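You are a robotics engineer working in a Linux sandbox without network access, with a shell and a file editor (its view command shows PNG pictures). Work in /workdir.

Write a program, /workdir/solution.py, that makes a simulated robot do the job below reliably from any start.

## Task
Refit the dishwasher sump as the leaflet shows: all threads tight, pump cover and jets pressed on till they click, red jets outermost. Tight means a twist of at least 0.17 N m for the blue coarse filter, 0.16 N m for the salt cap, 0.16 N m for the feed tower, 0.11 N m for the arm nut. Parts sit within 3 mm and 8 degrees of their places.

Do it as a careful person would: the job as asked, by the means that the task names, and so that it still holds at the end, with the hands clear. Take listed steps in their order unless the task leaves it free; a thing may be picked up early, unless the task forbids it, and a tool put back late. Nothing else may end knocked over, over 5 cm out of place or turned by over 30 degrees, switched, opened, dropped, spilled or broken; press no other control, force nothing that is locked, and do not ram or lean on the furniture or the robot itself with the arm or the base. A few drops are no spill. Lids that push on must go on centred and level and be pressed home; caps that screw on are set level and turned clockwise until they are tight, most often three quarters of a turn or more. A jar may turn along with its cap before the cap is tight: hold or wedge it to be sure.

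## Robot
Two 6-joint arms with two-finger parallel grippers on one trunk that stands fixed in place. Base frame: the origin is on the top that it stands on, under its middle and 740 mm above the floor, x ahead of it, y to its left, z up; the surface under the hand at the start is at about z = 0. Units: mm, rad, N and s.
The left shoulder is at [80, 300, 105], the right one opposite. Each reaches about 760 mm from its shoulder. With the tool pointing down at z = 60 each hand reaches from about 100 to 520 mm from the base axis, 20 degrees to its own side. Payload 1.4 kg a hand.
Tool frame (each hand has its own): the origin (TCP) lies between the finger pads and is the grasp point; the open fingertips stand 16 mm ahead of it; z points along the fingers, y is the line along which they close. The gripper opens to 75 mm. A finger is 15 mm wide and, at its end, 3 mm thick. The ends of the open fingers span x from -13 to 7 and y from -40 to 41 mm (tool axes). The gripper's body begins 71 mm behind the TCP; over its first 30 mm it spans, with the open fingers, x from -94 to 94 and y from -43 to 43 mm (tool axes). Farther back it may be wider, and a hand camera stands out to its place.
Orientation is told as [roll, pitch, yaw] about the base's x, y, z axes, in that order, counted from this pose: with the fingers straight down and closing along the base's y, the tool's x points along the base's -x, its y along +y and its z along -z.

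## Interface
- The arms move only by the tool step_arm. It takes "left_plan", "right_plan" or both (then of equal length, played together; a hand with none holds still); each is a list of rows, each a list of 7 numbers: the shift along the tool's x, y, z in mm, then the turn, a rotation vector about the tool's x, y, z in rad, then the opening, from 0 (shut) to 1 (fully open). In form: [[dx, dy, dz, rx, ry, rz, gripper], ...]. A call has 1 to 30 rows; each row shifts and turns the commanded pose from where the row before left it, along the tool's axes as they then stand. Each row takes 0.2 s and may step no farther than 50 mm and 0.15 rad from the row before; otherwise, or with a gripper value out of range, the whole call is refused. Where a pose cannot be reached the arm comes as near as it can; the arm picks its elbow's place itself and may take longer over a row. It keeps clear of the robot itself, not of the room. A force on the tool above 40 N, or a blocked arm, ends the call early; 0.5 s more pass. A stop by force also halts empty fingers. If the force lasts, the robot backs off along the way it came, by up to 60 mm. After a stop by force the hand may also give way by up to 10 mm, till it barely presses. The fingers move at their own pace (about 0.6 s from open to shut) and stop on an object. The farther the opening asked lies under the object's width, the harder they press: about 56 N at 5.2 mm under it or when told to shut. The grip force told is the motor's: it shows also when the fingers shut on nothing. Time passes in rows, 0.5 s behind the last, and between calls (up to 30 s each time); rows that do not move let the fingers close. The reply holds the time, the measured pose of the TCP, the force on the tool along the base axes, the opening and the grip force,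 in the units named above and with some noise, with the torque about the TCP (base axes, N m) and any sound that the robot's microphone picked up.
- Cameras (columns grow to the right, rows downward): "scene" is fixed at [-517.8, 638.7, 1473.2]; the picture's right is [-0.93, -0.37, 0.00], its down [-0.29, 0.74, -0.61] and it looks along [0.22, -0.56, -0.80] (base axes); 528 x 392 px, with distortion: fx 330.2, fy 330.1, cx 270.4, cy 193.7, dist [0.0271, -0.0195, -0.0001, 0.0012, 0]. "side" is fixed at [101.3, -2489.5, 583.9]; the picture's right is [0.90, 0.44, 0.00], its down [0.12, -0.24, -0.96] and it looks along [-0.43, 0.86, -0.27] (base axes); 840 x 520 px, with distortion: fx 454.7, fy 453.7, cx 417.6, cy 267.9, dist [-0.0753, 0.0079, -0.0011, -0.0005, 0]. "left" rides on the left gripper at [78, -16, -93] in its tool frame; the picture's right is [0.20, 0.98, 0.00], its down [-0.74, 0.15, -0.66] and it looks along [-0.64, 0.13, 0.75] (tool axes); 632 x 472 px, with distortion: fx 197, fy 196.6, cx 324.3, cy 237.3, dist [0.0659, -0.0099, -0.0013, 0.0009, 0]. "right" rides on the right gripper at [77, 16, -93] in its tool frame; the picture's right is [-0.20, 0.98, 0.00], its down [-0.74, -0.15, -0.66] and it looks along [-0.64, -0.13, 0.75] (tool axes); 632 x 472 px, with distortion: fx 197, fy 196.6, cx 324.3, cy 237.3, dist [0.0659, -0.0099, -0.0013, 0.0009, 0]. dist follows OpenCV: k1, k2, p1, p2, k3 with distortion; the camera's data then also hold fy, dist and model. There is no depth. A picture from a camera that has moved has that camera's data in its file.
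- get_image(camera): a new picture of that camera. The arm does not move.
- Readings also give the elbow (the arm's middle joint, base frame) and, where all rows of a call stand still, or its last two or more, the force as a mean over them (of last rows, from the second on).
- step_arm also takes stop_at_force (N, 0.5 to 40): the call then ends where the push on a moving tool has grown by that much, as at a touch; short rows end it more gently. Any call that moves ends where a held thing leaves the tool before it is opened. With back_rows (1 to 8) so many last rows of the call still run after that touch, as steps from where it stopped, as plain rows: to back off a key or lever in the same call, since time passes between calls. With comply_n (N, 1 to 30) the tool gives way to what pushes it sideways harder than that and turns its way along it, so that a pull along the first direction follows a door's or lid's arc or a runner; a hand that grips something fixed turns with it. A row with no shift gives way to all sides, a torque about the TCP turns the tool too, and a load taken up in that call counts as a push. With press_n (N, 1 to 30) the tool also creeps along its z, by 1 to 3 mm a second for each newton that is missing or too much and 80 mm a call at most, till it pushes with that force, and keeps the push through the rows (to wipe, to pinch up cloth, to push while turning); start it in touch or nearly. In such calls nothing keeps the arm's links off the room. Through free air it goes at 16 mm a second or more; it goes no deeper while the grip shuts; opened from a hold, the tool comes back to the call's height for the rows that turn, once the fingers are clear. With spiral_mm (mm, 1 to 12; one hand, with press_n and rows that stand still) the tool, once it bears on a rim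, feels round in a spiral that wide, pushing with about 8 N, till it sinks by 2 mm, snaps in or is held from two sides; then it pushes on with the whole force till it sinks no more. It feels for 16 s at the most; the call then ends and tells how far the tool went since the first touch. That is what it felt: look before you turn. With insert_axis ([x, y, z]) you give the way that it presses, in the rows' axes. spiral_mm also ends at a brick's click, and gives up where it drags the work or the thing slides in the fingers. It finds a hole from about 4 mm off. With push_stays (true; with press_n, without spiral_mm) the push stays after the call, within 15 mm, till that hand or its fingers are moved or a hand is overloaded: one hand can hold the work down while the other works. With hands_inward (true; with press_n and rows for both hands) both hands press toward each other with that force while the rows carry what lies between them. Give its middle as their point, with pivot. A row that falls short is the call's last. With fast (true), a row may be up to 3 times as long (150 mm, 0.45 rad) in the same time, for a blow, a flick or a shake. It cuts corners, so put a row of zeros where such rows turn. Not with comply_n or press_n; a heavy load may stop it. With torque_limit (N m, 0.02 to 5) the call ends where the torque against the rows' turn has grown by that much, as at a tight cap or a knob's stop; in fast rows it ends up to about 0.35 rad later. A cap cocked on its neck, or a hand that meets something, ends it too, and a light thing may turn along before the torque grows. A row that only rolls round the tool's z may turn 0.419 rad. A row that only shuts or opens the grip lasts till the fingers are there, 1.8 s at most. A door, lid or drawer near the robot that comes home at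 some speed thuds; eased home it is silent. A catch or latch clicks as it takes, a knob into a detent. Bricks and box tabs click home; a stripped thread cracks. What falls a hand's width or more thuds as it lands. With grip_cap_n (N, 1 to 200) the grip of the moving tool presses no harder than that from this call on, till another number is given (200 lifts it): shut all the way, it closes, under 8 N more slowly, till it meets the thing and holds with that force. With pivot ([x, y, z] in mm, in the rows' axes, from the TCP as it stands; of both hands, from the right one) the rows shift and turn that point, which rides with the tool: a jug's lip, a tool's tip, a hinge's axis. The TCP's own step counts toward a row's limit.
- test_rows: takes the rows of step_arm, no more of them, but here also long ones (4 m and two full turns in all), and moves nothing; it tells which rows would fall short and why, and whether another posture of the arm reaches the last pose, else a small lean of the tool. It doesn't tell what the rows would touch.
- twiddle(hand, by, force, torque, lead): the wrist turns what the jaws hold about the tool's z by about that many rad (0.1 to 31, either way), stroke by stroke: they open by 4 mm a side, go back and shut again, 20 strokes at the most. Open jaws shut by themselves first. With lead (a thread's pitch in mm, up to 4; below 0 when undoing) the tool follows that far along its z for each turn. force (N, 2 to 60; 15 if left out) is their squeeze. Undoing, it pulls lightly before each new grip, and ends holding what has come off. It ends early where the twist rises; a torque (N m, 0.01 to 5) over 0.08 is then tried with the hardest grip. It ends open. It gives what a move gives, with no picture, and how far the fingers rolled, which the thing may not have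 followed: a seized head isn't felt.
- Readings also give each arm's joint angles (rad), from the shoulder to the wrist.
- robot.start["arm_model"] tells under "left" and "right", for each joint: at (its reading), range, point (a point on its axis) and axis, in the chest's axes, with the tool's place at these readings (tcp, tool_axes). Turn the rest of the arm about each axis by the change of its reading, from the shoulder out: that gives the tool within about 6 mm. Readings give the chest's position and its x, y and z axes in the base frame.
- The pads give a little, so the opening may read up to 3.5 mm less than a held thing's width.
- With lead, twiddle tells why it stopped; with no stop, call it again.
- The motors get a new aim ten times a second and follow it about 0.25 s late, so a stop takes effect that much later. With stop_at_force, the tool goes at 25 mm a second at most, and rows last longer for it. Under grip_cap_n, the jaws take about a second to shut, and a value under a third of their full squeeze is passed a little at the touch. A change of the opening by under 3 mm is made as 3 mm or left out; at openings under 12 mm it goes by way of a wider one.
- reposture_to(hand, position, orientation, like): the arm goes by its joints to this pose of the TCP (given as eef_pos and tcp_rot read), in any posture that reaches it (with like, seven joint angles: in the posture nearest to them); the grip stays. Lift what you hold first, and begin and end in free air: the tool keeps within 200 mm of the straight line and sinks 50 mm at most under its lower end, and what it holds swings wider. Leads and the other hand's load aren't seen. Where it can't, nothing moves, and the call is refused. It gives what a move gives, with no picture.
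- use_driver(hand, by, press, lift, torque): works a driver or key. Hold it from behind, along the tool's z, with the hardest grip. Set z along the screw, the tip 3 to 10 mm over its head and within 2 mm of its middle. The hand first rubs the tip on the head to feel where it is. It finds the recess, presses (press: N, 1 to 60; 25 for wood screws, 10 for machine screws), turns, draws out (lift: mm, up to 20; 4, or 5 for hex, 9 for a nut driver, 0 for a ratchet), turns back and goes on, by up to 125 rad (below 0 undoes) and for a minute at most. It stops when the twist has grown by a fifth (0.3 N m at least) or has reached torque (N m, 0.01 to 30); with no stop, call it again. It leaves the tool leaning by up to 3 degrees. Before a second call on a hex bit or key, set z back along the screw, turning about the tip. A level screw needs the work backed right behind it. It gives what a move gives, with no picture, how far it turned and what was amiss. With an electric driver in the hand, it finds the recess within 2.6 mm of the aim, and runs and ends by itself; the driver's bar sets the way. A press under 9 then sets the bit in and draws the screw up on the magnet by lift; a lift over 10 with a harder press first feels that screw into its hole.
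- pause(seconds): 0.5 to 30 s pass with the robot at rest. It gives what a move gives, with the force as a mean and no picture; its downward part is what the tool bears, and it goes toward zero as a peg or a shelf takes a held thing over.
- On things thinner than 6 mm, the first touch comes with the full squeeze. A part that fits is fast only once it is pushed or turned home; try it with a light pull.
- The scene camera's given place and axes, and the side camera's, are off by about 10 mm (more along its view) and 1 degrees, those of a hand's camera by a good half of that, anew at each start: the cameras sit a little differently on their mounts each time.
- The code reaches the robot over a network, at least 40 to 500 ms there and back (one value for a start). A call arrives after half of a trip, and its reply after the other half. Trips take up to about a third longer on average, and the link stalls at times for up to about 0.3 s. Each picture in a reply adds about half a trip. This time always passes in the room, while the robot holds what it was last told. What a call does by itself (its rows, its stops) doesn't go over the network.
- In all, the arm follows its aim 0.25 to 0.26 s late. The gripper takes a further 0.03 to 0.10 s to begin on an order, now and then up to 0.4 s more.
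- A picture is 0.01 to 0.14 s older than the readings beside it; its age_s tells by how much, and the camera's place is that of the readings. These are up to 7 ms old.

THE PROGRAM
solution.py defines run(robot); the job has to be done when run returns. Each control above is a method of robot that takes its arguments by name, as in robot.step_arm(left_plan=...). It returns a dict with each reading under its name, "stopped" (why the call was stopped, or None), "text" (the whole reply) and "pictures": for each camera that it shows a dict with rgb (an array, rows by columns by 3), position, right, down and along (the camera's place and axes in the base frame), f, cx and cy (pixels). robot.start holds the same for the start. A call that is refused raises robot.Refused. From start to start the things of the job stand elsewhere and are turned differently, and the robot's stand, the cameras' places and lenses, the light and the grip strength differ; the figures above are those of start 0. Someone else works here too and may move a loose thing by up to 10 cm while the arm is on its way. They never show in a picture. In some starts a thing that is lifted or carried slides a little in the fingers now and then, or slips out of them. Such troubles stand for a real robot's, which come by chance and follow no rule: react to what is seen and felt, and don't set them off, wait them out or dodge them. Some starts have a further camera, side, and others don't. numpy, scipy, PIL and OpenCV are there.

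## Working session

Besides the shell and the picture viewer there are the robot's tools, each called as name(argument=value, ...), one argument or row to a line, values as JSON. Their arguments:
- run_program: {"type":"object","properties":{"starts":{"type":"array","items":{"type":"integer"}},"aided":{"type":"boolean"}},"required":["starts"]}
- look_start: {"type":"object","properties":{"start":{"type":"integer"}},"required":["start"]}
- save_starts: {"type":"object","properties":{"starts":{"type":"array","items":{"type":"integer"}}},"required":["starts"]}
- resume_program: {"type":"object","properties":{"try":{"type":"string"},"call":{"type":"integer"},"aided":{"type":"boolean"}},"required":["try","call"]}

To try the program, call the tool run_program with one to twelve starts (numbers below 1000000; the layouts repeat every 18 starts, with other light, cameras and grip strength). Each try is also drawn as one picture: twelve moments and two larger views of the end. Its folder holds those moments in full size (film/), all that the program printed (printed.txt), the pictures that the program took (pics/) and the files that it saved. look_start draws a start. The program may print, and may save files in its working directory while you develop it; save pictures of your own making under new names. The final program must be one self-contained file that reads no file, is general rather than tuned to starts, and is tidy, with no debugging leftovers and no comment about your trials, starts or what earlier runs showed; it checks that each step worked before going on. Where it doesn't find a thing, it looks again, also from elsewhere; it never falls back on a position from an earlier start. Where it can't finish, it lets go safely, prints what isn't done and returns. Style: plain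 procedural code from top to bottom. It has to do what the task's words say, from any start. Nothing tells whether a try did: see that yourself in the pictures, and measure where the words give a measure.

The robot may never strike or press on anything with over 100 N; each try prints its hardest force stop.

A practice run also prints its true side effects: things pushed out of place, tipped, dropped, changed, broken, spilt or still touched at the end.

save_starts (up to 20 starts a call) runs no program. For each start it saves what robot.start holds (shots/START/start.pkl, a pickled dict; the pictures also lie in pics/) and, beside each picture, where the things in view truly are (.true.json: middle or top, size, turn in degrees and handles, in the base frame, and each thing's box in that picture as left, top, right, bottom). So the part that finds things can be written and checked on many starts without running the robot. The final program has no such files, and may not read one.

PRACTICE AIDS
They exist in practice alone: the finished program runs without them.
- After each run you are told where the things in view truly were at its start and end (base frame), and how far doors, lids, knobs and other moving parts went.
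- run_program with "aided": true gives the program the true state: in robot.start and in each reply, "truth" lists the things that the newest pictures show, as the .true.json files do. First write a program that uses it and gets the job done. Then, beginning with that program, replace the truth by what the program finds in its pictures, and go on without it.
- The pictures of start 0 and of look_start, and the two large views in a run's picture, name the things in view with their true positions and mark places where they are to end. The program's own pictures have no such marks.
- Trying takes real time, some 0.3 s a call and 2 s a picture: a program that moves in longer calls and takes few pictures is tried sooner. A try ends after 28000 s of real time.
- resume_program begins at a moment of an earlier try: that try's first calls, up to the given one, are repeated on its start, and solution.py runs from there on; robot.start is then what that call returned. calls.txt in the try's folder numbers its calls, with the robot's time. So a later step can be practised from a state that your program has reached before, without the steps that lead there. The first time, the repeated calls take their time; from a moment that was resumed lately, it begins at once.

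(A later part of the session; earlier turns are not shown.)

```bash
cd /workdir; ls; ls src dev runs; wc -l src/*.py dev/*.py; cat solution.py
```

```text
dev
pics
runs
shots
solution.py
src
start0
tmp
dev:
__pycache__
ba.py
c1.py
calib.py
cam.py
cams0.pkl
cams1.pkl
cams2.pkl
cams3.pkl
dbg.py
eng.py
exp1.py
f1.py
f2.py
f3.py
fing0.pkl
fing1.pkl
fing2.pkl
k1.py
k2.py
k3.py
k4.py
kin.py
l1.py
layouts.pkl
lib0.py
mount0.pkl
shapes.py
sheet.py
t1.py
t10.py
t2.py
t3.py
t4.py
t5.py
t6.py
t7.py
t8.py
t9.py
v1.py
v2.py

runs:
002_start1
003_start0
004_start0
005_start0
006_start1
006_start11
006_start12
006_start13
006_start14
006_start16
006_start17
006_start2
006_start4
006_start5
006_start6
006_start7
007_start0
008_start8
009_start8
010_start8
011_start8
012_start8

src:
__pycache__
a_geometry.py
b_shapes.py
c_vision.py
d_robot.py
e_room.py
f_motion.py
   135 src/a_geometry.py
    95 src/b_shapes.py
   218 src/c_vision.py
   154 src/d_robot.py
    79 src/e_room.py
   118 src/f_motion.py
    50 dev/ba.py
    30 dev/c1.py
    22 dev/calib.py
    24 dev/cam.py
    36 dev/dbg.py
   217 dev/eng.py
   161 dev/exp1.py
    29 dev/f1.py
    63 dev/f2.py
    49 dev/f3.py
     9 dev/k1.py
    18 dev/k2.py
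    10 dev/k3.py
    22 dev/k4.py
    33 dev/kin.py
    14 dev/l1.py
    82 dev/lib0.py
    45 dev/shapes.py
    11 dev/sheet.py
    15 dev/t1.py
    15 dev/t10.py
    12 dev/t2.py
    18 dev/t3.py
    64 dev/t4.py
    19 dev/t5.py
    19 dev/t6.py
    13 dev/t7.py
    51 dev/t8.py
    25 dev/t9.py
     5 dev/v1.py
    19 dev/v2.py
  1999 total
import sys; sys.path.insert(0,'/workdir/dev')
from exp1 import *
def run(robot):
    job=begin(robot); say=job.robot.say
    kind='salt cap'; part=get(job,kind); goal,rim=goal_of(job,kind); arm=job.arms['right']
    lower(job,arm,part,goal,45)
    strokes(job,arm,part,goal,20,after=14)
    release(job,arm,part,goal); park(job,arm); keep(job)
    for kind,seat in (('coarse filter',46),('tower',45)):
        part=get(job,kind); goal,rim=goal_of(job,kind)
        arm,goal=pick(job,part,goal,rim,stroke=4); hover(job,arm,part,goal,rim)
        lower(job,arm,part,goal,seat)
        strokes(job,arm,part,goal,20,stop=.45)
        release(job,arm,part,goal); keep(job)
```

```bash
cd /workdir; cat src/a_geometry.py src/b_shapes.py
```

```text
import types

import cv2
import numpy as np
from scipy.spatial.transform import Rotation

# ---------------------------------------------------------------- frames

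EX, EY, UP = np.eye(3)
Record = types.SimpleNamespace


def unit(v):
    v = np.asarray(v, float)
    return v / np.maximum(np.linalg.norm(v, axis=-1, keepdims=True), 1e-9)


def norm(v):
    return np.linalg.norm(v, axis=-1)


def turn(w):
    return cv2.Rodrigues(np.asarray(w, float))[0]


def turns(axis, angles):
    """Rotations about a coordinate axis (0, 1 or 2), one for each angle."""
    c, s = np.cos(angles), np.sin(angles)
    i, j = (axis + 1) % 3, (axis + 2) % 3
    R = np.zeros(np.shape(angles) + (3, 3))
    R[..., axis, axis], R[..., i, i], R[..., j, j], R[..., j, i], R[..., i, j] = 1, c, c, s, -s
    return R


def turn_vector(R):
    return Rotation.from_matrix(R).as_rotvec()


def frame(R=np.eye(3), p=(0, 0, 0)):
    R, p = np.asarray(R, float), np.asarray(p, float)
    T = np.zeros(np.broadcast_shapes(R.shape[:-2], p.shape[:-1]) + (4, 4))
    T[..., :3, :3], T[..., :3, 3], T[..., 3, 3] = R, p, 1
    return T


def inverse(T):
    R = np.swapaxes(T[..., :3, :3], -1, -2)
    return frame(R, -(R @ T[..., :3, 3:])[..., 0])


def apply(T, points):
    points = np.asarray(points, float)
    if T.ndim == 2:
        return points @ T[:3, :3].T + T[:3, 3]
    return points @ np.swapaxes(T[..., :3, :3], -1, -2) + T[..., None, :3, 3]


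def shifted(T, d):
    return frame(T[..., :3, :3], T[..., :3, 3] + d)


def nudged(T, d):
    return frame(turn(d[3:]) @ T[:3, :3], T[:3, 3] + d[:3])


def difference(A, B):
    return np.r_[A[:3, 3] - B[:3, 3], turn_vector(A[:3, :3] @ B[:3, :3].T)]


def swung(T, centre, w):
    """The frame turned by the rotation vector w about a point."""
    R = turn(w)
    return frame(R @ T[:3, :3], centre + R @ (T[:3, 3] - centre))


def aligning(a, b):
    """The least rotation vector that takes direction a to direction b."""
    c = np.cross(a, b)
    return unit(c if norm(c) > 1e-9 else np.cross(a, (0.6, 0.8, 0))) * np.arctan2(norm(c), np.dot(a, b))


def angle_between(a, b):
    return float(np.arctan2(norm(np.cross(a, b)), np.dot(a, b)))


# ---------------------------------------------------------------- arm kinematics

SHOULDER, UPPER_ARM, FOREARM, FOREARM_BEND, WRIST = (20., 104.9), 264., 252.24, 0.2402, 74.05
HAND = np.array([44., 0., 166.2])
JOINT_LOW = np.array([-2.5, -1.5, 0.45, -1.536, -1.535, -2.059])
JOINT_HIGH = np.array([2.5, 2.059, 3.0, 1.536, 1.535, 2.059])


def forward(base, q):
    """Tool frame, joint points and joint axes for joint angles (the last axis of q)."""
    yaw = turns(2, q[..., 0])
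    out, side = yaw[..., 0], yaw[..., 1]

    def link(length, angle):
        return length * (np.sin(angle)[..., None] * out + np.cos(angle)[..., None] * UP)

    pitch = q[..., 1] + q[..., 2] + q[..., 3]
    shoulder = base + SHOULDER[0] * out + SHOULDER[1] * UP
    elbow = shoulder + link(UPPER_ARM, q[..., 1])
    wrist = elbow + link(FOREARM, q[..., 1] + q[..., 2] - FOREARM_BEND)
    centre = wrist + link(WRIST, pitch)
    carrier = yaw @ turns(1, pitch)
    R = carrier @ turns(0, q[..., 4]) @ turns(2, q[..., 5])
    points = np.stack([base + 0 * out, shoulder, elbow, wrist, centre, centre], -2)
    axes = np.stack([UP + 0 * out, side, side, side, carrier[..., 0], R[..., 2]], -2)
    return frame(R, centre + R @ HAND), points, axes


def joints_for(base, T):
    """Joint angles for tool frames; beyond the arm's length the elbow angle leaves its range."""
    centre = T[..., :3, 3] - T[..., :3, :3] @ HAND - base
    yaw = np.arctan2(centre[..., 1], centre[..., 0])
    M = turns(2, -yaw) @ T[..., :3, :3]
    pitch = np.arctan2(M[..., 0, 2], M[..., 2, 2]) % (2 * np.pi)
    r = np.hypot(centre[..., 0], centre[..., 1]) - SHOULDER[0] - WRIST * np.sin(pitch)
    z = centre[..., 2] - SHOULDER[1] - WRIST * np.cos(pitch)
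    bend = np.arccos(np.clip((r * r + z * z - UPPER_ARM ** 2 - FOREARM ** 2) / (2 * UPPER_ARM * FOREARM), -1, 1))
    lift = np.arctan2(r, z) - np.arctan2(FOREARM * np.sin(bend), UPPER_ARM + FOREARM * np.cos(bend))
    return np.stack([yaw, lift, bend + FOREARM_BEND, pitch - lift - bend - FOREARM_BEND,
                     -np.arcsin(M[..., 1, 2].clip(-1, 1)), np.arctan2(M[..., 1, 0], M[..., 1, 1])], -1)


def joint_room(q):
    """How far, in rad, the joint nearest to a limit is from it."""
    return np.minimum(q - JOINT_LOW, JOINT_HIGH - q).min(-1)


def tool_frame(p, heading, pitch):
    """A tool that points down, leaning its tip outward along the heading by the pitch."""
    return frame(turns(2, heading) @ turns(1, np.pi - np.asarray(pitch)), p)
from a_geometry import *
from scipy.spatial import ConvexHull

# ---------------------------------------------------------------- shapes (mm)


def lathe(profile, x=0., y=0., smooth=()):
    """A turned solid from (radius, height) corners; the smooth ones show no edge."""
    return Record(kind="lathe", profile=np.array(profile, float), at=np.array([x, y, 0.]), smooth=smooth)


def hull(points, edges=()):
    """A convex solid, with the straight edges of it that pictures show."""
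    points = np.array(points, float)
    return Record(kind="hull", points=points, at=points.mean(0), edges=np.array(edges, float).reshape(-1, 2, 3),
                  planes=np.unique(ConvexHull(points).equations.round(6), axis=0))


def prism(outline, bottom, top, rims):
    rings = [[(x, y, z) for x, y in outline] for z in (bottom, top)]
    return hull(rings[0] + rings[1], [(rings[k][i - 1], rings[k][i]) for k in rims for i in range(len(outline))])


def rounded(a, b, r):
    return [(sx * (a - r) + r * np.cos(t), sy * (b - r) + r * np.sin(t))
            for k, (sx, sy) in enumerate([(1, 1), (-1, 1), (-1, -1), (1, -1)])
            for t in np.radians(90 * k + np.arange(0, 91, 15))]


def box(low, high):
    return hull([(x, y, z) for x in (low[0], high[0]) for y in (low[1], high[1]) for z in (low[2], high[2])])


BOARD_TOP, PLATE_TOP = 11., 34.8
FILTER_SEAT, SALT_SEAT, PUMP_SEAT, TOWER_SEAT = (-18.1, 82.1), (36.1, -100.4), (-52.2, -52.4), (22.1, 0.)


def collar(seat, outer, inner, top):
    return lathe([(outer, PLATE_TOP), (outer, top), (inner, top), (inner, PLATE_TOP)], *seat)


def stud(radius, bottom, top, x=0., y=0.):
    return lathe([(radius, bottom), (radius, top), (0, top)], x, y)


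SUMP = [prism(rounded(94, 142, 31), BOARD_TOP, 31, [0]), prism(rounded(90.3, 138.3, 27.3), BOARD_TOP, PLATE_TOP, [1]),
        collar(FILTER_SEAT, 26.4, 23.4, 49.6), collar(SALT_SEAT, 21.9, 18.2, 47.8), collar(PUMP_SEAT, 21.9, 19.1, 45.9),
        stud(12.9, PLATE_TOP, 47.5, *TOWER_SEAT), stud(2.9, PLATE_TOP, 52.5, *PUMP_SEAT)]

NIPPLES = (-125.4, -68.2, 68.2, 125.4)
WING = np.array([(12, -17.8), (140, -11.6), (148, -5.5), (148, 5.5), (140, 11.6), (12, 17.8)])
SHAPES = {
    "sieve": [lathe([(26.6, 0), (52, 0), (52, 2.2), (29.7, 2.2), (29.7, 15.7), (26.6, 15.7), (26.6, 0)], smooth=[6])],
    "strainer": [lathe([(0, 0), (18.1, 0), (18.1, 24.9), (14.7, 24.9), (14.7, 4), (0, 4)])],
    "impeller": [lathe([(0, 0), (17.1, 0), (17.1, 3.5), (7, 3.5), (7, 27), (0, 27)])],
    "fine filter": [lathe([(19.4, 0), (22.8, 0), (22.8, 8), (22.8, 34.7), (22.8, 42), (19.4, 42), (19.4, 34.7), (19.4, 0)],
                          smooth=[7])],
    "pump cover": [lathe([(0, 0), (25.4, 0), (25.4, 30.3), (23.2, 33), (0, 33)])],
    "salt cap": [lathe([(0, 0), (26, 0), (26, 28.7), (24, 31), (9, 31), (0, 31)])],
    "coarse filter": [lathe([(0, 0), (19, 0), (19, 40.7), (24.8, 40.7), (24.8, 52), (0, 52)])],
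    "tower": [lathe([(0, 12), (13, 12), (13, 0), (18, 0), (18, 15.5), (15.2, 22.7), (15.2, 58), (16.9, 58), (16.9, 62.3),
                     (8, 62.3), (8, 104), (0, 104)], smooth=[1])],
    "ring": [lathe([(8, 0), (16.1, 0), (16.1, 8.9), (8, 8.9), (8, 0)], smooth=[4])],
    "spray arm": [lathe([(7.9, 0), (23.1, 0), (23.1, 18.2), (7.9, 18.2), (7.9, 0)], smooth=[4]),
                  prism(WING, 0, 15.7, [0, 1]), prism(-WING, 0, 15.7, [0, 1])] + [stud(3.8, 15.7, 24.5, x) for x in NIPPLES],
    "nut": [lathe([(0, 0), (15, 0), (15, 16.7), (12.1, 20), (0, 20)])],
    "jet": [lathe([(0, 10), (4, 10), (4, 0), (7.7, 0), (7.7, 13.5), (3.6, 18), (1.7, 18), (0, 18)], smooth=[1])],
}

# The right hand's fingers in its tool frame, y counted outward from each pad; the left hand is its mirror image.
FINGER_LINES = np.array([
    [(7.8, 2.5, 12.4), (7.9, 7.2, -14.7), (8.3, 24.2, -56.2), (8.6, 23.9, -64.3), (7.2, .3, 12.3), (7, .8, -10),
     (7, 3.1, -50), (7.6, 3.2, -63.6), (-4.8, .1, 11), (-16.2, -.1, -4.3), (-46.6, 2, -37.2)],
    [(8.1, 1.2, 12.1), (8.6, 5.7, -15), (8.3, 21.2, -50.8), (6.6, 23.2, -62.4), (5.6, .1, 14.6), (6.3, 1, -10),
     (6.7, 3.2, -50), (8.2, 3.2, -62.7), (-4.5, -.2, 14.1), (-17.9, 0, -.8), (-48.6, 2.1, -35.3)]])
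FINGER_EDGES = [(0, 1), (1, 2), (2, 3), (0, 4), (5, 6), (8, 9), (9, 10)]


def finger_wires(width, mirror):
    edges = []
    for lines, side, extra in zip(FINGER_LINES, (1, -1), ((3, 7), (4, 8))):
        corners = (lines + (0, width / 2, 0)) * (1, side * mirror, 1)
        edges += [corners[[i, j]] for i, j in FINGER_EDGES + [extra]]
    return [Record(kind="wires", edges=np.array(edges), at=np.zeros(3))]


def gripper_solids(width):
    """What of the gripper can hide things from its camera."""
    sections = [(15.5, -6, 0, 3), (-14.7, -29, 0.3, 8), (-54, -70, 2, 25.5), (-70, -80, 2, 25.5)]
    solids = [box((-94, -50, -110), (10, 50, -60))]
    for side in (1, -1):
        rings = [[(x, side * (y + width / 2), z) for x in (back, 9) for y in (inner, outer)]
                 for z, back, inner, outer in sections]
        solids += [hull(rings[0] + rings[1]), hull(rings[1] + rings[2] + rings[3])]
    return solids
```

```bash
cd /workdir; cat src/c_vision.py src/d_robot.py
```

```text
from b_shapes import *

# ---------------------------------------------------------------- pictures


def make_view(picture, T, blockers=()):
    rgb = np.ascontiguousarray(picture["rgb"])
    return Record(rgb=rgb, T=T, blockers=list(blockers), slopes=None, colours=None,
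                  f=np.array([picture["f"], picture.get("fy", picture["f"])]), c=np.array([picture["cx"], picture["cy"]]),
                  dist=np.array(picture.get("dist", np.zeros(5)), float),
                  tone=cv2.GaussianBlur(np.log(rgb.astype(np.float32) + 40), (0, 0), 0.6))


def project(view, P):
    X = (np.asarray(P, float) - view.T[:3, 3]) @ view.T[:3, :3]
    depth = np.maximum(X[..., 2], 1e-3)
    x, y = X[..., 0] / depth, X[..., 1] / depth
    r2 = np.minimum(x * x + y * y, 5)
    k1, k2, p1, p2, k3 = view.dist
    s = 1 + r2 * (k1 + r2 * (k2 + r2 * k3))
    uv = np.stack([x * s + 2 * p1 * x * y + p2 * (r2 + 2 * x * x), y * s + p1 * (r2 + 2 * y * y) + 2 * p2 * x * y], -1)
    return np.where(X[..., 2:] > 5, uv * view.f + view.c, -999.).clip(-999, 1999)


def rays(view, uv):
    K = np.array([[view.f[0], 0, view.c[0]], [0, view.f[1], view.c[1]], [0, 0, 1]])
    xy = cv2.undistortPointsIter(np.asarray(uv, float).reshape(-1, 1, 2), K, view.dist, None, None, (3, 30, 1e-7))
    return unit(np.c_[xy[:, 0], np.ones(len(xy))] @ view.T[:3, :3].T)


def in_picture(view, uv, margin=4):
    height, width = view.rgb.shape[:2]
    return (uv > margin).all(-1) & (uv[..., 0] < width - 1 - margin) & (uv[..., 1] < height - 1 - margin)


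def solid_edges(solid, eye, spacing):
    """Points, tangents and outward directions on the creases and outlines of a solid."""
    if solid.kind != "lathe":
        if not len(solid.edges):
            return [np.zeros((0, 3))] * 3
        a, b = solid.edges[:, 0], solid.edges[:, 1]
        ends = np.cumsum(norm(b - a))
        along = np.arange(spacing / 2, ends[-1], spacing * (2 if solid.kind == "hull" else 1))
        i = np.searchsorted(ends, along)
        tangent = unit(b - a)[i]
        P = b[i] - tangent * (ends[i] - along)[:, None]
        return P, tangent, np.cross(tangent, UP) + np.sign(P[:, 2:] - solid.at[2]) * UP
    found, profile, e = [], solid.profile, eye - solid.at
    normals = unit(np.diff(profile, axis=0))[:, ::-1] * (1, -1)
    for i, (r, z) in enumerate(profile):
        if r > 0 and i not in solid.smooth:
            m = unit(normals[max(i - 1, 0)] + normals[min(i, len(normals) - 1)])
            a = np.linspace(0, 2 * np.pi, int(min(max(6.3 * r / spacing, 14), 90)), endpoint=False)
            u = np.stack([np.cos(a), np.sin(a), 0 * a], 1)
            found.append((solid.at + r * u + z * UP, u[:, [1, 0, 2]] * (-1, 1, 0), m[0] * u + m[1] * UP))
    for (r0, z0), (r1, z1), (nr, nz) in zip(profile, profile[1:], normals):
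        c = (r0 - nz / nr * (e[2] - z0)) / max(np.hypot(e[0], e[1]), 1e-6) if nr > 0.3 and abs(z1 - z0) > 1.5 else 1
        if abs(c) < 1:
            for a in np.arctan2(e[1], e[0]) + np.arccos(c) * np.array([1, -1]):
                u = np.array([np.cos(a), np.sin(a), 0])
                A, D = r0 * u + z0 * UP, (r1 - r0) * u + (z1 - z0) * UP
                k = int(np.sqrt(max(D @ D - (D @ unit(e - A)) ** 2, 0)) / spacing + 0.7)
                t = (np.arange(k)[:, None] + 0.5) / max(k, 1)
                found.append((solid.at + A + t * D, 0 * t + unit(D), 0 * t + nr * u + nz * UP))
    return [np.vstack(x) for x in zip(*found)]


def solid_hides(solid, P, eye):
    """Which of the points the solid hides from the eye."""
    D = eye - P
    if solid.kind == "wires":
        return np.zeros(len(P), bool)
    if solid.kind == "hull":
        rate = D @ solid.planes[:, :3].T
        t = -(P @ solid.planes[:, :3].T + solid.planes[:, 3]) / np.where(rate == 0, 1e-12, rate)
        return np.where(rate < 0, t, 0).max(1).clip(0) < np.where(rate >= 0, t, 1).min(1).clip(None, 1)
    P = P - solid.at
    (r0, z0), (r1, z1) = solid.profile[:-1].T, solid.profile[1:].T
    z1 = np.where(z1 == z0, z0 + 0.01, z1)
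    slope = (r1 - r0) / (z1 - z0)
    u, v = r0 + slope * (P[:, 2:] - z0), slope * D[:, 2:]
    a = (D[:, :2] ** 2).sum(1)[:, None] - v * v
    b = (P[:, :2] * D[:, :2]).sum(1)[:, None] - u * v
    square = b * b - a * ((P[:, :2] ** 2).sum(1)[:, None] - u * u)
    t = (-b + np.array([1, -1])[:, None, None] * np.sqrt(np.abs(square))) / (a + 1e-12)
    z = P[:, 2:] + t * D[:, 2:]
    return ((square > 0) & (t > 0) & (t < 1) & ((z - z0) * (z - z1) <= 0)).any((0, 2))


def solid_size(solid):
    """Radius of a ball round the solid's reference point that holds all of it."""
    if solid.kind == "lathe":
        return norm(solid.profile).max()
    return norm(solid.points - solid.at).max() if solid.kind == "hull" else 0.


def unhidden(P, eye, bodies):
    """Which points no body, a (shape, pose) pair, hides from the eye."""
    seen = np.ones(len(P), bool)
    if not len(P):
        return seen
    middle = P.mean(0)
    spread, way = norm(P - middle).max(), eye - middle
    for shape, T in bodies:
        for solid in shape:
            offset = apply(T, solid.at) - middle
            if norm(offset - way * np.clip(offset @ way / (way @ way), 0, 1)) < spread + solid_size(solid) and seen.any():
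                seen[seen] = ~solid_hides(solid, (P[seen] - T[:3, 3]) @ T[:3, :3], (eye - T[:3, 3]) @ T[:3, :3])
    return seen


def visible_edges(view, shape, T, others=(), pixels=3.):
    """Edge points and tangents, in the shape's frame, that the view shows."""
    eye = (view.T[:3, 3] - T[:3, 3]) @ T[:3, :3]
    found = [solid_edges(s, eye, pixels * norm(eye - s.at) / view.f[0]) for s in shape]
    P, tangent, out = [np.vstack(x) for x in zip(*found)]
    seen = in_picture(view, project(view, apply(T, P)))
    lifted = apply(T, P + 0.25 * out + 0.1 * unit(eye - P))
    seen[seen] = unhidden(lifted[seen], view.T[:3, 3], [(shape, T), *view.blockers, *others])
    return P[seen], tangent[seen]


def edge_geometry(view, T, P, tangent):
    """Picture places and normals of edge points, and how the pose moves them along those normals."""
    W = apply(T, P)
    uv = project(view, W + 0.05 * np.vstack([np.zeros(3), np.eye(3)])[:, None])
    flow = (uv[1:] - uv[0]) / 0.05
    d = unit(np.einsum("kn,kni->ni", T[:3, :3] @ tangent.T, flow))
    n = d[:, ::-1] * (-1, 1)
    G = (flow * n).sum(2).T
    return uv[0], n, np.c_[G, np.cross(W - T[:3, 3], G)]


def edge_profiles(view, uv, n, reach):
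    s = np.arange(-reach - 1, reach + 1.01, 0.5)
    grid = (uv[:, None] + s[:, None] * n[:, None]).astype(np.float32)
    tone = cv2.remap(view.tone, grid[..., 0], grid[..., 1], cv2.INTER_LINEAR, borderMode=cv2.BORDER_REPLICATE)
    return norm(tone[:, 2:] - tone[:, :-2])


def strength(slope):
    slope = np.maximum(slope - 0.015, 0)
    return slope / (slope + 0.08)


def nearest_edges(slopes, reach):
    """Offset and weight of the best edge along each profile."""
    s = np.arange(-reach, reach + 0.01, 0.5)
    a, b, c = slopes[:, :-2], slopes[:, 1:-1], slopes[:, 2:]
    offset = s + 0.25 * (a - c) / np.minimum(a - 2 * b + c, -1e-6)
    merit = ((b >= a) & (b > c) & (b > 0.025)) * b ** 0.3 * np.exp(-0.5 * (s / (0.6 * reach)) ** 2)
    i = np.arange(len(slopes)), merit.argmax(1)
    return np.where(merit[i] > 0, offset[i], 0), (merit[i] > 0) * strength(b[i])


def best_shift(view, uv, n, reach):
    """The shift in the picture that lays most edge points on like-directed edges, and its score."""
    if view.slopes is None:
        gx, gy = [cv2.Sobel(view.tone, -1, a, 1 - a, scale=0.125) for a in (1, 0)]
        xx, xy, yy = (gx * gx).sum(2), (gx * gy).sum(2), (gy * gy).sum(2)
        along = [cv2.sqrt(np.abs(xx * c * c + 2 * xy * c * s + yy * s * s))
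                 for c, s in unit(turns(2, np.arange(8) * np.pi / 8)[:, :2, 0]).tolist()]
        clear = [np.maximum(along[k] - along[k - 4] - 0.01, 0) for k in range(8)]
        view.slopes = [np.pad((255 * cv2.GaussianBlur(g / (g + 0.06), (0, 0), 1.2)).astype(np.uint8), 64) for g in clear]
    kinds = np.round(np.arctan2(n[:, 1], n[:, 0]) * 8 / np.pi).astype(int) % 8
    total = np.zeros((2 * reach + 1,) * 2, np.int32)
    for (u, v), k in zip(uv.round().astype(int) + 64 - reach, kinds):
        total += view.slopes[k][v:v + 2 * reach + 1, u:u + 2 * reach + 1]
    v, u = np.unravel_index(total.argmax(), total.shape)
    return np.array([u - reach, v - reach], float), total.max() / 255 / len(uv)


def search_edges(slopes, J, prior, off, reach, rng):
    """The small motion that puts most edge points on edges, by an annealed random search."""
    merit = strength(slopes) * (0.25 + 0.75 * slopes / (cv2.dilate(slopes, np.ones((1, 5))) + 1e-6)) ** 2
    cov = np.linalg.inv(J.T @ J / len(J) / (0.4 * reach) ** 2 + prior)
    mean, best, rows = np.zeros(6), np.zeros(6), np.arange(len(J)) * merit.shape[1]
    for _ in range(9):
        d = np.vstack([best, mean + rng.standard_normal((200, 6)) @ np.linalg.cholesky(cov).T])
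        table = cv2.GaussianBlur(merit, (0, 1), max(0.8, 0.7 * np.sqrt(6 * np.mean((J @ cov) * J))))
        table[:, [0, -1]] = merit.mean()
        at = (d @ J.T * 2 + merit.shape[1] / 2).clip(0, merit.shape[1] - 1).astype(int)
        value = table.ravel()[at + rows].sum(1) - 0.5 * (((d + off) @ prior) * (d + off)).sum(1)
        top = d[np.argsort(-value)[:20]]
        cov, mean, best = 0.3 * cov + 0.7 * np.cov(top.T), top.mean(0), top[0]
    return best


def fit(views, shape, T0, spread, others=(), shift=0, reaches=(4,), start=None, seed=0):
    """The pose near T0 that lays a shape's edges on those of the pictures.

    spread holds the prior's deviations or its information matrix. The score is the mean match, 0 to 1.
    """
    prior = np.diag(np.asarray(spread, float) ** -2) if np.ndim(spread) == 1 else spread
    T, rng = T0 if start is None else start, np.random.default_rng(seed)
    for stage, reach in [("shift", shift)] * bool(shift) + [("search", r) for r in reaches] + [("polish", 1.5)] * 2:
        edges = [(v, *visible_edges(v, shape, T, others)) for v in views]
        edges = [(v, *edge_geometry(v, T, P, tangent)) for v, P, tangent in edges if len(P) >= 8]
        if not edges:
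            return Record(T=T, score=0., count=0, information=0 * prior)
        J, off = np.vstack([e[3] for e in edges]), difference(T, T0)
        if stage == "shift":
            goal = np.concatenate([n @ best_shift(v, uv, n, reach)[0] for v, uv, n, _ in edges])
            T = nudged(T, np.linalg.solve(0.05 * J.T @ J + prior, 0.05 * J.T @ goal - prior @ off))
            continue
        slopes = np.vstack([edge_profiles(v, uv, n, reach) for v, uv, n, _ in edges])
        if stage == "search":
            T = nudged(T, search_edges(slopes, J, prior, off, reach, rng))
            continue
        goal, weight = nearest_edges(slopes, reach)
        d = np.zeros(6)
        for _ in range(4):
            w = weight / (1 + ((goal - J @ d) / 0.6) ** 2)
            information = (J.T * w) @ J
            d = np.linalg.solve(information + prior, J.T @ (w * goal) - prior @ off)
        T = nudged(T, d)
    match = np.sqrt(weight) * np.exp(-0.5 * ((goal - J @ d) / 0.7) ** 2)
    return Record(T=T, score=float(match.mean()), count=len(J), information=information)
from c_vision import *

# ---------------------------------------------------------------- where the hands truly are

# An arm's errors: base shift and turn, joint offsets, sag under gravity, backlash, tool shift and turn,
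# and a rest that changes with posture.
BASE, OFFSET, SAG, BACKLASH, TOOL, REST = [slice(6 * i, 6 * i + 6) for i in range(6)]
ERROR_SPREAD = np.r_[20, 20, 6, .012, .012, .04, [.03] * 3, [.045] * 3, 1e-4, .018, .016, .04, .04, .01, [.001] * 6,
                     [1.5] * 3, [.006] * 3, [.45] * 3, [.0023] * 3]
FRICTION_LAG = np.array([.005, .010, .011, .008, .005, .003])


class Unfinished(Exception):
    """The job cannot go on."""


class Setback(Exception):
    """A step went wrong and has to be begun again."""


def read_pose(reply, hand):
    R = Rotation.from_euler("xyz", reply[hand + "_tcp_rot"]).as_matrix() @ np.diag([-1., 1., -1.])
    return frame(R, reply[hand + "_eef_pos"])


def new_arm(start, hand):
    side = 1 if hand == "left" else -1
    base = np.array([60., 300. * side + start["chest position"][1], 0.])
    q = joints_for(base, read_pose(start, hand))
    return Record(name=hand, side=side, base=base, q=q, aim=q, aim_checks=2, sense=np.zeros(6), opening=75., width=75.,
                  errors=np.zeros(36), cov=np.diag(ERROR_SPREAD ** 2), seen_q=q, mount=None, held=None,
                  force=np.zeros(3), torque=np.zeros(3))


def take_readings(arm, reply):
    q = joints_for(arm.base, read_pose(reply, arm.name))
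    arm.sense = np.where(np.abs(q - arm.q) > .004, np.sign(q - arm.q), arm.sense)
    arm.q, arm.width = q, reply[arm.name + "_gripper_width"]
    arm.force, arm.torque = np.array(reply[arm.name + "_wrist_force"]), np.array(reply[arm.name + "_ft_torque"])


def gravity_levers(arm, q):
    T, points, axes = forward(arm.base, q)
    weight = T[..., :3, 3] - T[..., :3, :3] @ (44, 0, 110)
    return (np.cross(weight[..., None, :] - points, -UP) * axes).sum(-1) / 1000


def joint_errors(arm, q):
    return arm.errors[OFFSET] + arm.errors[SAG] * gravity_levers(arm, q) + arm.errors[BACKLASH] * arm.sense


def end_errors(arm):
    """The base's and the tool's errors as frames."""
    foot = frame(p=arm.base)
    return nudged(foot, arm.errors[BASE]) @ inverse(foot), nudged(np.eye(4), arm.errors[TOOL] + arm.errors[REST])


def true_pose(arm, q=None):
    q = arm.q if q is None else q
    base, tool = end_errors(arm)
    return base @ forward(arm.base, q + joint_errors(arm, q))[0] @ tool


def joints_to(arm, T):
    """The joint readings at which the tool truly is at T."""
    base, tool = end_errors(arm)
    q = joints_for(arm.base, inverse(base) @ T @ inverse(tool))
    return q - joint_errors(arm, q - arm.errors[OFFSET])


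def error_jacobian(arm, point):
    """How each error shifts and turns the hand, taken at a point."""
    def twists(axes, through):
        return np.vstack([np.cross(axes, point - through).T, axes.T])

    def rigid(R, origin):
        return np.hstack([np.vstack([R, 0 * R]), twists(R.T, origin)])

    T, points, axes = forward(arm.base, arm.q + joint_errors(arm, arm.q))
    joints, tool = twists(axes, points), rigid(T[:3, :3], T[:3, 3])
    return np.hstack([rigid(np.eye(3), arm.base), joints, joints * gravity_levers(arm, arm.q), joints * arm.sense, tool, tool])


def calibrate_mount(arm, pictures):
    """Finds the camera's place on the hand from the open fingers, which stay sharp in the mean of its pictures."""
    first, pose = pictures[0]
    given = inverse(pose) @ frame(Rotation.from_matrix(np.array([first[k] for k in ("right", "down", "along")]).T).as_matrix(),
                                  first["position"])
    view = make_view({**first, "rgb": np.mean([p["rgb"] for p, _ in pictures], 0)}, np.eye(4))
    fingers, T0 = finger_wires(75, -arm.side), inverse(given)
    lever = np.eye(6)
    lever[:3, 3:] = np.cross(np.eye(3), -T0[:3, 3]).T
    prior = lever.T @ np.diag(np.r_[[6.] * 3, [.01] * 3] ** -2) @ lever
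    best = max((fit([view], fingers, T0, prior, shift=shift, reaches=reaches, seed=seed)
                for seed in range(3) for shift, reaches in ((0, (18, 10, 5, 3)), (30, (12, 6, 3)))), key=lambda f: f.score)
    arm.mount = inverse(best.T)
    return best.score


def locate_view(job, arm, view, learn=True):
    """Sets a view's place from the sump in it, and learns the arm's errors from that."""
    kept = np.ones(36)
    kept[REST] = np.exp(-norm(arm.q - arm.seen_q) ** 2 / 0.3 ** 2) * 0.9
    arm.errors, arm.seen_q = arm.errors * kept, arm.q
    arm.cov = arm.cov * np.outer(kept, kept) + np.diag((1 - kept ** 2) * ERROR_SPREAD ** 2)
    place_view(arm, view)
    H = -error_jacobian(arm, job.sump[:3, 3])
    cov = H @ arm.cov @ H.T
    G = error_jacobian(arm, view.T[:3, 3])
    doubt = np.sqrt(np.diag(G @ arm.cov @ G.T))
    pixels = view.f[0] * (norm(doubt[3:]) + norm(doubt[:3]) / 250)
    shift, reaches = (40, (14, 8, 4)) if pixels > 25 else (16, (8, 4)) if pixels > 7 else (0, (4,))
    found = fit([view], SUMP, job.sump, np.linalg.inv(2 * cov), bodies(job), shift, reaches)
    if found.count < 80 or found.score < 0.45:
        return found
    information, prior = 0.15 * found.information, np.linalg.inv(2 * cov)
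    gain = arm.cov @ H.T @ np.linalg.inv(np.eye(6) + information @ cov)
    arm.errors = arm.errors + gain @ (0.15 * (found.information + prior) @ difference(found.T, job.sump))
    if learn:
        arm.cov = arm.cov - gain @ information @ H @ arm.cov
    place_view(arm, view)
    return found


def place_view(arm, view):
    view.tool = true_pose(arm)
    view.T, view.blockers = view.tool @ arm.mount, [(gripper_solids(arm.width), view.tool)]


def bodies(job, without=None):
    """Shapes and poses of the parts whose places are known."""
    return [(part.shape, part.T) for part in job.parts if part.T is not None and part is not without]


def find_sump(job, sightings):
    """Tries places all along the bench against all views, then fits the best."""
    def merit(view, T):
        P, tangent = visible_edges(view, SUMP, T, pixels=5.)
        return len(P) * max(best_shift(view, *edge_geometry(view, T, P, tangent)[:2], 24)[1] - 0.25, 0) if len(P) > 50 else 0

    places = [frame(p=(x, y, 0)) for x in (350, 410) for y in range(-160, 361, 40)]
    merits = np.array([[merit(view, T) for _, view in sightings] for T in places])
    tries = []
    for i in np.argsort(-merits.sum(1))[:3]:
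        for k in np.argsort(-merits[i])[:2]:
            view = sightings[k][1]
            found = fit([view], SUMP, places[i], [40, 40, 15, .06, .06, .08], shift=30, reaches=(14, 8, 4))
            tries.append(((found.score - 0.35) * found.count, found, view))
    value, found, view = max(tries, key=lambda t: t[0])
    if found.score < 0.45:
        return None
    eye = view.T[:3, 3]
    job.sump = frame(p=swung(found.T, eye, turn_vector(found.T[:3, :3].T))[:3, 3] * (1, 1, 0))
    return found
```

```bash
cd /workdir; cat src/e_room.py src/f_motion.py
```

```text
from d_robot import *

# ---------------------------------------------------------------- keeping clear

BOARD = box((-190, -420, -5), (106, 420, BOARD_TOP))
PEG = stud(14, BOARD_TOP, 21, -147, 235)
LEAFLET = hull([(x, y, z) for y in (-275, 275) for x, z in ((124, 0), (314, 265), (400, 265), (400, 0))])
TOWEL = box((-190, -700, 0), (130, -505, 85))
POSTS = [stud(60, 0, 60), stud(30, 0, 900), stud(55, 0, 150, 60, 300), stud(55, 0, 150, 60, -300)]


def fixtures(job):
    return [(SUMP + [BOARD, PEG, LEAFLET, TOWEL], job.sump), (POSTS, np.eye(4))]


def solid_distance(solid, P):
    """A lower bound on the distance of points from a solid whose hollows are filled; below 0 inside."""
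    if solid.kind == "hull":
        return (P @ solid.planes[:, :3].T + solid.planes[:, 3]).max(-1)
    r, z = np.hypot(P[:, 0] - solid.at[0], P[:, 1] - solid.at[1]), P[:, 2]
    return np.min([np.maximum(r - max(r0, r1), np.maximum(z0 - z, z - z1))
                   for (r0, z0), (r1, z1) in zip(solid.profile, solid.profile[1:]) if z1 > z0], 0)


def clearance(P, radii, obstacles, floor=True):
    """For each set of balls, its least distance from the obstacles, told up to 25 mm."""
    flat, radii = P.reshape(-1, 3), np.broadcast_to(radii, P.shape[:-1]).ravel()
    least = np.minimum(flat[:, 2] - radii, 25) if floor else np.full(len(flat), 25.)
    order = np.argsort(flat[:, 1])
    across = flat[order, 1]
    for shape, T in obstacles:
        for solid in shape:
            corners = apply(T, outline_points([solid]))
            low, high = corners.min(0) - 25 - radii.max(), corners.max(0) + 25 + radii.max()
            near = order[np.searchsorted(across, low[1]):np.searchsorted(across, high[1])]
            near = near[((flat[near] > low) & (flat[near] < high)).all(1)]
            distance = solid_distance(solid, (flat[near] - T[:3, 3]) @ T[:3, :3])
            least[near] = np.minimum(least[near], distance - radii[near])
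    return least.reshape(P.shape[:-1]).min(-1)


def outline_points(shape, count=12):
    """Points whose convex hull is about that of the shape."""
    ring = turns(2, np.arange(count) * 2 * np.pi / count)[:, :, 0]
    return np.vstack([s.points if s.kind == "hull" else
                      np.vstack([s.at + r * ring + z * UP for r, z in s.profile if r > 0]) for s in shape])


def hand_balls(arm, width):
    """Balls, in the tool frame, that stand for the fingers, the gripper's body, the camera and the wrist."""
    balls = []
    for z, back, thick in [(15.5, -5, 2.6), (9, -9, 3.6), (2, -15, 4.8), (-6, -21, 6), (-15, -29, 7.5), (-27, -41, 13),
                           (-40, -54, 18.5), (-54, -70, 24.5)]:
        for x in np.linspace(7.5, back, 2 + int((7.5 - back) / 16)):
            balls += [(x, side * (width / 2 + y), z, 0.02 * (15.5 - z)) for side in (1, -1) for y in (0, thick)]
    half = max(43, width / 2 + 25) - 8
    balls += [(x, y, -71 if x < -50 else -68, 11) for x in np.linspace(-86, 0, 6) for y in np.linspace(-half, half, 5)]
    balls += [(x, -16 * arm.side + y, z, 13) for x, z in ((85, -85), (65, -104), (92, -106), (35, -115)) for y in (-13, 13)]
    balls += [(-44, 0, z, 40) for z in (-105, -140, -175, -210)]
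    balls = np.array(balls)
    return balls[:, :3], balls[:, 3]


def self_clearance(arm, q, T):
    """Distance of the camera and the fingers from the hand's own upper arm and forearm."""
    points = forward(arm.base, q)[1]
    P = apply(T, [(85, -16 * arm.side, -95), (0, 0, -10), (-20, 0, -70)])
    least = []
    for k in (1, 2):
        a, d = points[..., k, None, :], (points[..., k + 1, :] - points[..., k, :])[..., None, :]
        t = (((P - a) * d).sum(-1) / (d * d).sum(-1)).clip(0, 1)
        least.append(norm(P - a - t[..., None] * d).min(-1) - 70)
    return np.minimum(*least)


def ease(arm, T):
    """How far tool poses are from the arm's limits, in rad; below 0 where it cannot take them."""
    q = joints_to(arm, T)
    return np.minimum(joint_room(q), self_clearance(arm, q, T) / 100)
from e_room import *

# ---------------------------------------------------------------- moving


def call(job, method, **arguments):
    reply = getattr(job.robot, method)(**arguments)
    for arm in job.arms.values():
        take_readings(arm, reply)
    return reply


def send(job, arm, aims, **options):
    """Plays commanded joint angles as rows, and returns the last reply."""
    for first in range(0, len(aims), 30):
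        chunk = np.vstack([arm.aim, aims[first:first + 30]])
        poses = forward(arm.base, chunk)[0]
        steps = inverse(poses[:-1]) @ poses[1:]
        rows = np.c_[steps[:, :3, 3], turn_vector(steps[:, :3, :3]), np.full(len(steps), arm.opening / 75)]
        reply = call(job, "step_arm", **{arm.name + "_plan": rows.round(6).tolist()}, **options)
        arm.aim = chunk[-1]
        reply["short"] = "out of reach" in reply["text"] or "would meet" in reply["text"]
        if reply["stopped"] or reply["short"] or "press_n" in options:
            arm.aim, arm.aim_checks = arm.q, 0
            break
    return reply


def in_steps(arm, qs, pace):
    """Cuts a path of joint angles into rows of about even length."""
    fine = np.vstack([np.linspace(a, b, 12)[:-1] for a, b in zip(qs, qs[1:])] + [qs[-1]])
    poses = forward(arm.base, fine)[0]
    steps = inverse(poses[:-1]) @ poses[1:]
    effort = np.r_[0, np.cumsum(np.maximum(norm(steps[:, :3, 3]), 350 * norm(turn_vector(steps[:, :3, :3]))) + 1e-6)]
    at = np.linspace(0, effort[-1], int(effort[-1] / pace) + 2)
    return np.stack([np.interp(at, effort, fine[:, j]) for j in range(6)], 1)


def follow(job, arm, qs, pace=36, **options):
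    """Moves through joint readings, leading each joint by its friction lag, and corrects what it holds for the command."""
    path = in_steps(arm, [arm.q, *qs], pace)
    lead = FRICTION_LAG * np.tanh(np.diff(path, axis=0) * min(len(path) - 1, 4) / 0.005)
    aims = in_steps(arm, [arm.aim, path[1] + lead[0]], 42)[1:]
    reply = send(job, arm, np.vstack([aims, (path[1:] + lead)[1:]]), **options)
    if not (reply["stopped"] or reply["short"] or "press_n" in options):
        arm.aim_checks += 1
        arm.aim = arm.aim + (arm.q - path[-1]).clip(-.06, .06) * max(1 / arm.aim_checks, 0.35)
    return reply


def line(arm, A, B):
    """Joint readings along the straight way between two tool poses."""
    d = difference(B, A)
    count = int(max(norm(d[:3]) / 15, norm(d[3:]) / 0.08)) + 1
    return list(joints_to(arm, np.array([nudged(A, d * (i + 1) / count) for i in range(count)])))


def glide(job, arm, T, pace=20, **options):
    return follow(job, arm, line(arm, true_pose(arm), T), pace, **options)


def settle(job, arm, T, point, tolerance, tries=4):
    """Corrects the pose until a point of the tool frame is within the tolerance, sideways, of where T has it."""
    for _ in range(tries):
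        now = true_pose(arm)
        miss = (apply(now, point) - apply(T, point)) * (1, 1, 0.4)
        if norm(miss) < tolerance and norm(difference(now, T)[3:]) < 0.03:
            break
        glide(job, arm, T)


def set_grip(job, arm, opening, force=200):
    arm.opening = float(np.clip(opening, 0, 75))
    send(job, arm, [arm.aim] * 2, grip_cap_n=force)


def take_picture(job, arm):
    return job.robot.get_image(camera=arm.name)["pictures"][arm.name]


def look(job, arm):
    view = make_view(take_picture(job, arm), np.eye(4))
    locate_view(job, arm, view)
    return view


def polar_pose(arm, bearing, radius, height, pitch):
    """A pose round the arm's base; bearings, in degrees, count away from the other arm."""
    heading = np.radians(bearing) * arm.side
    return tool_frame(arm.base + (radius * np.cos(heading), radius * np.sin(heading), height), heading, np.radians(pitch))


SURVEY = [(0, 280, 240, 20), (-40, 280, 240, 20), (-65, 200, 185, 5), (-15, 160, 175, 5), (40, 160, 175, 5), (45, 280, 240, 20)]


def survey(job):
    """Looks over the bench with both hands, and from that learns their cameras' places and their errors."""
    shots = []
    for arm in job.arms.values():
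        for place in SURVEY:
            follow(job, arm, [joints_to(arm, polar_pose(arm, *place))])
            shots.append((arm, arm.q, arm.sense, take_picture(job, arm)))
        calibrate_mount(arm, [(picture, forward(arm.base, q)[0]) for a, q, _, picture in shots if a is arm])
    views = [make_view(picture, np.eye(4)) for *_, picture in shots]

    def at_shot(i):
        arm, arm.q, arm.sense, _ = shots[i]
        return arm

    for i, view in enumerate(views):
        place_view(at_shot(i), view)
    if find_sump(job, [(None, v) for v in views]) is None:
        raise Unfinished("the sump was not found")
    for i in sorted(range(len(views)), key=lambda i: -len(visible_edges(views[i], SUMP, job.sump)[0])):
        locate_view(job, at_shot(i), views[i])
    for i, view in enumerate(views):
        locate_view(job, at_shot(i), view, learn=False)
    return views
```

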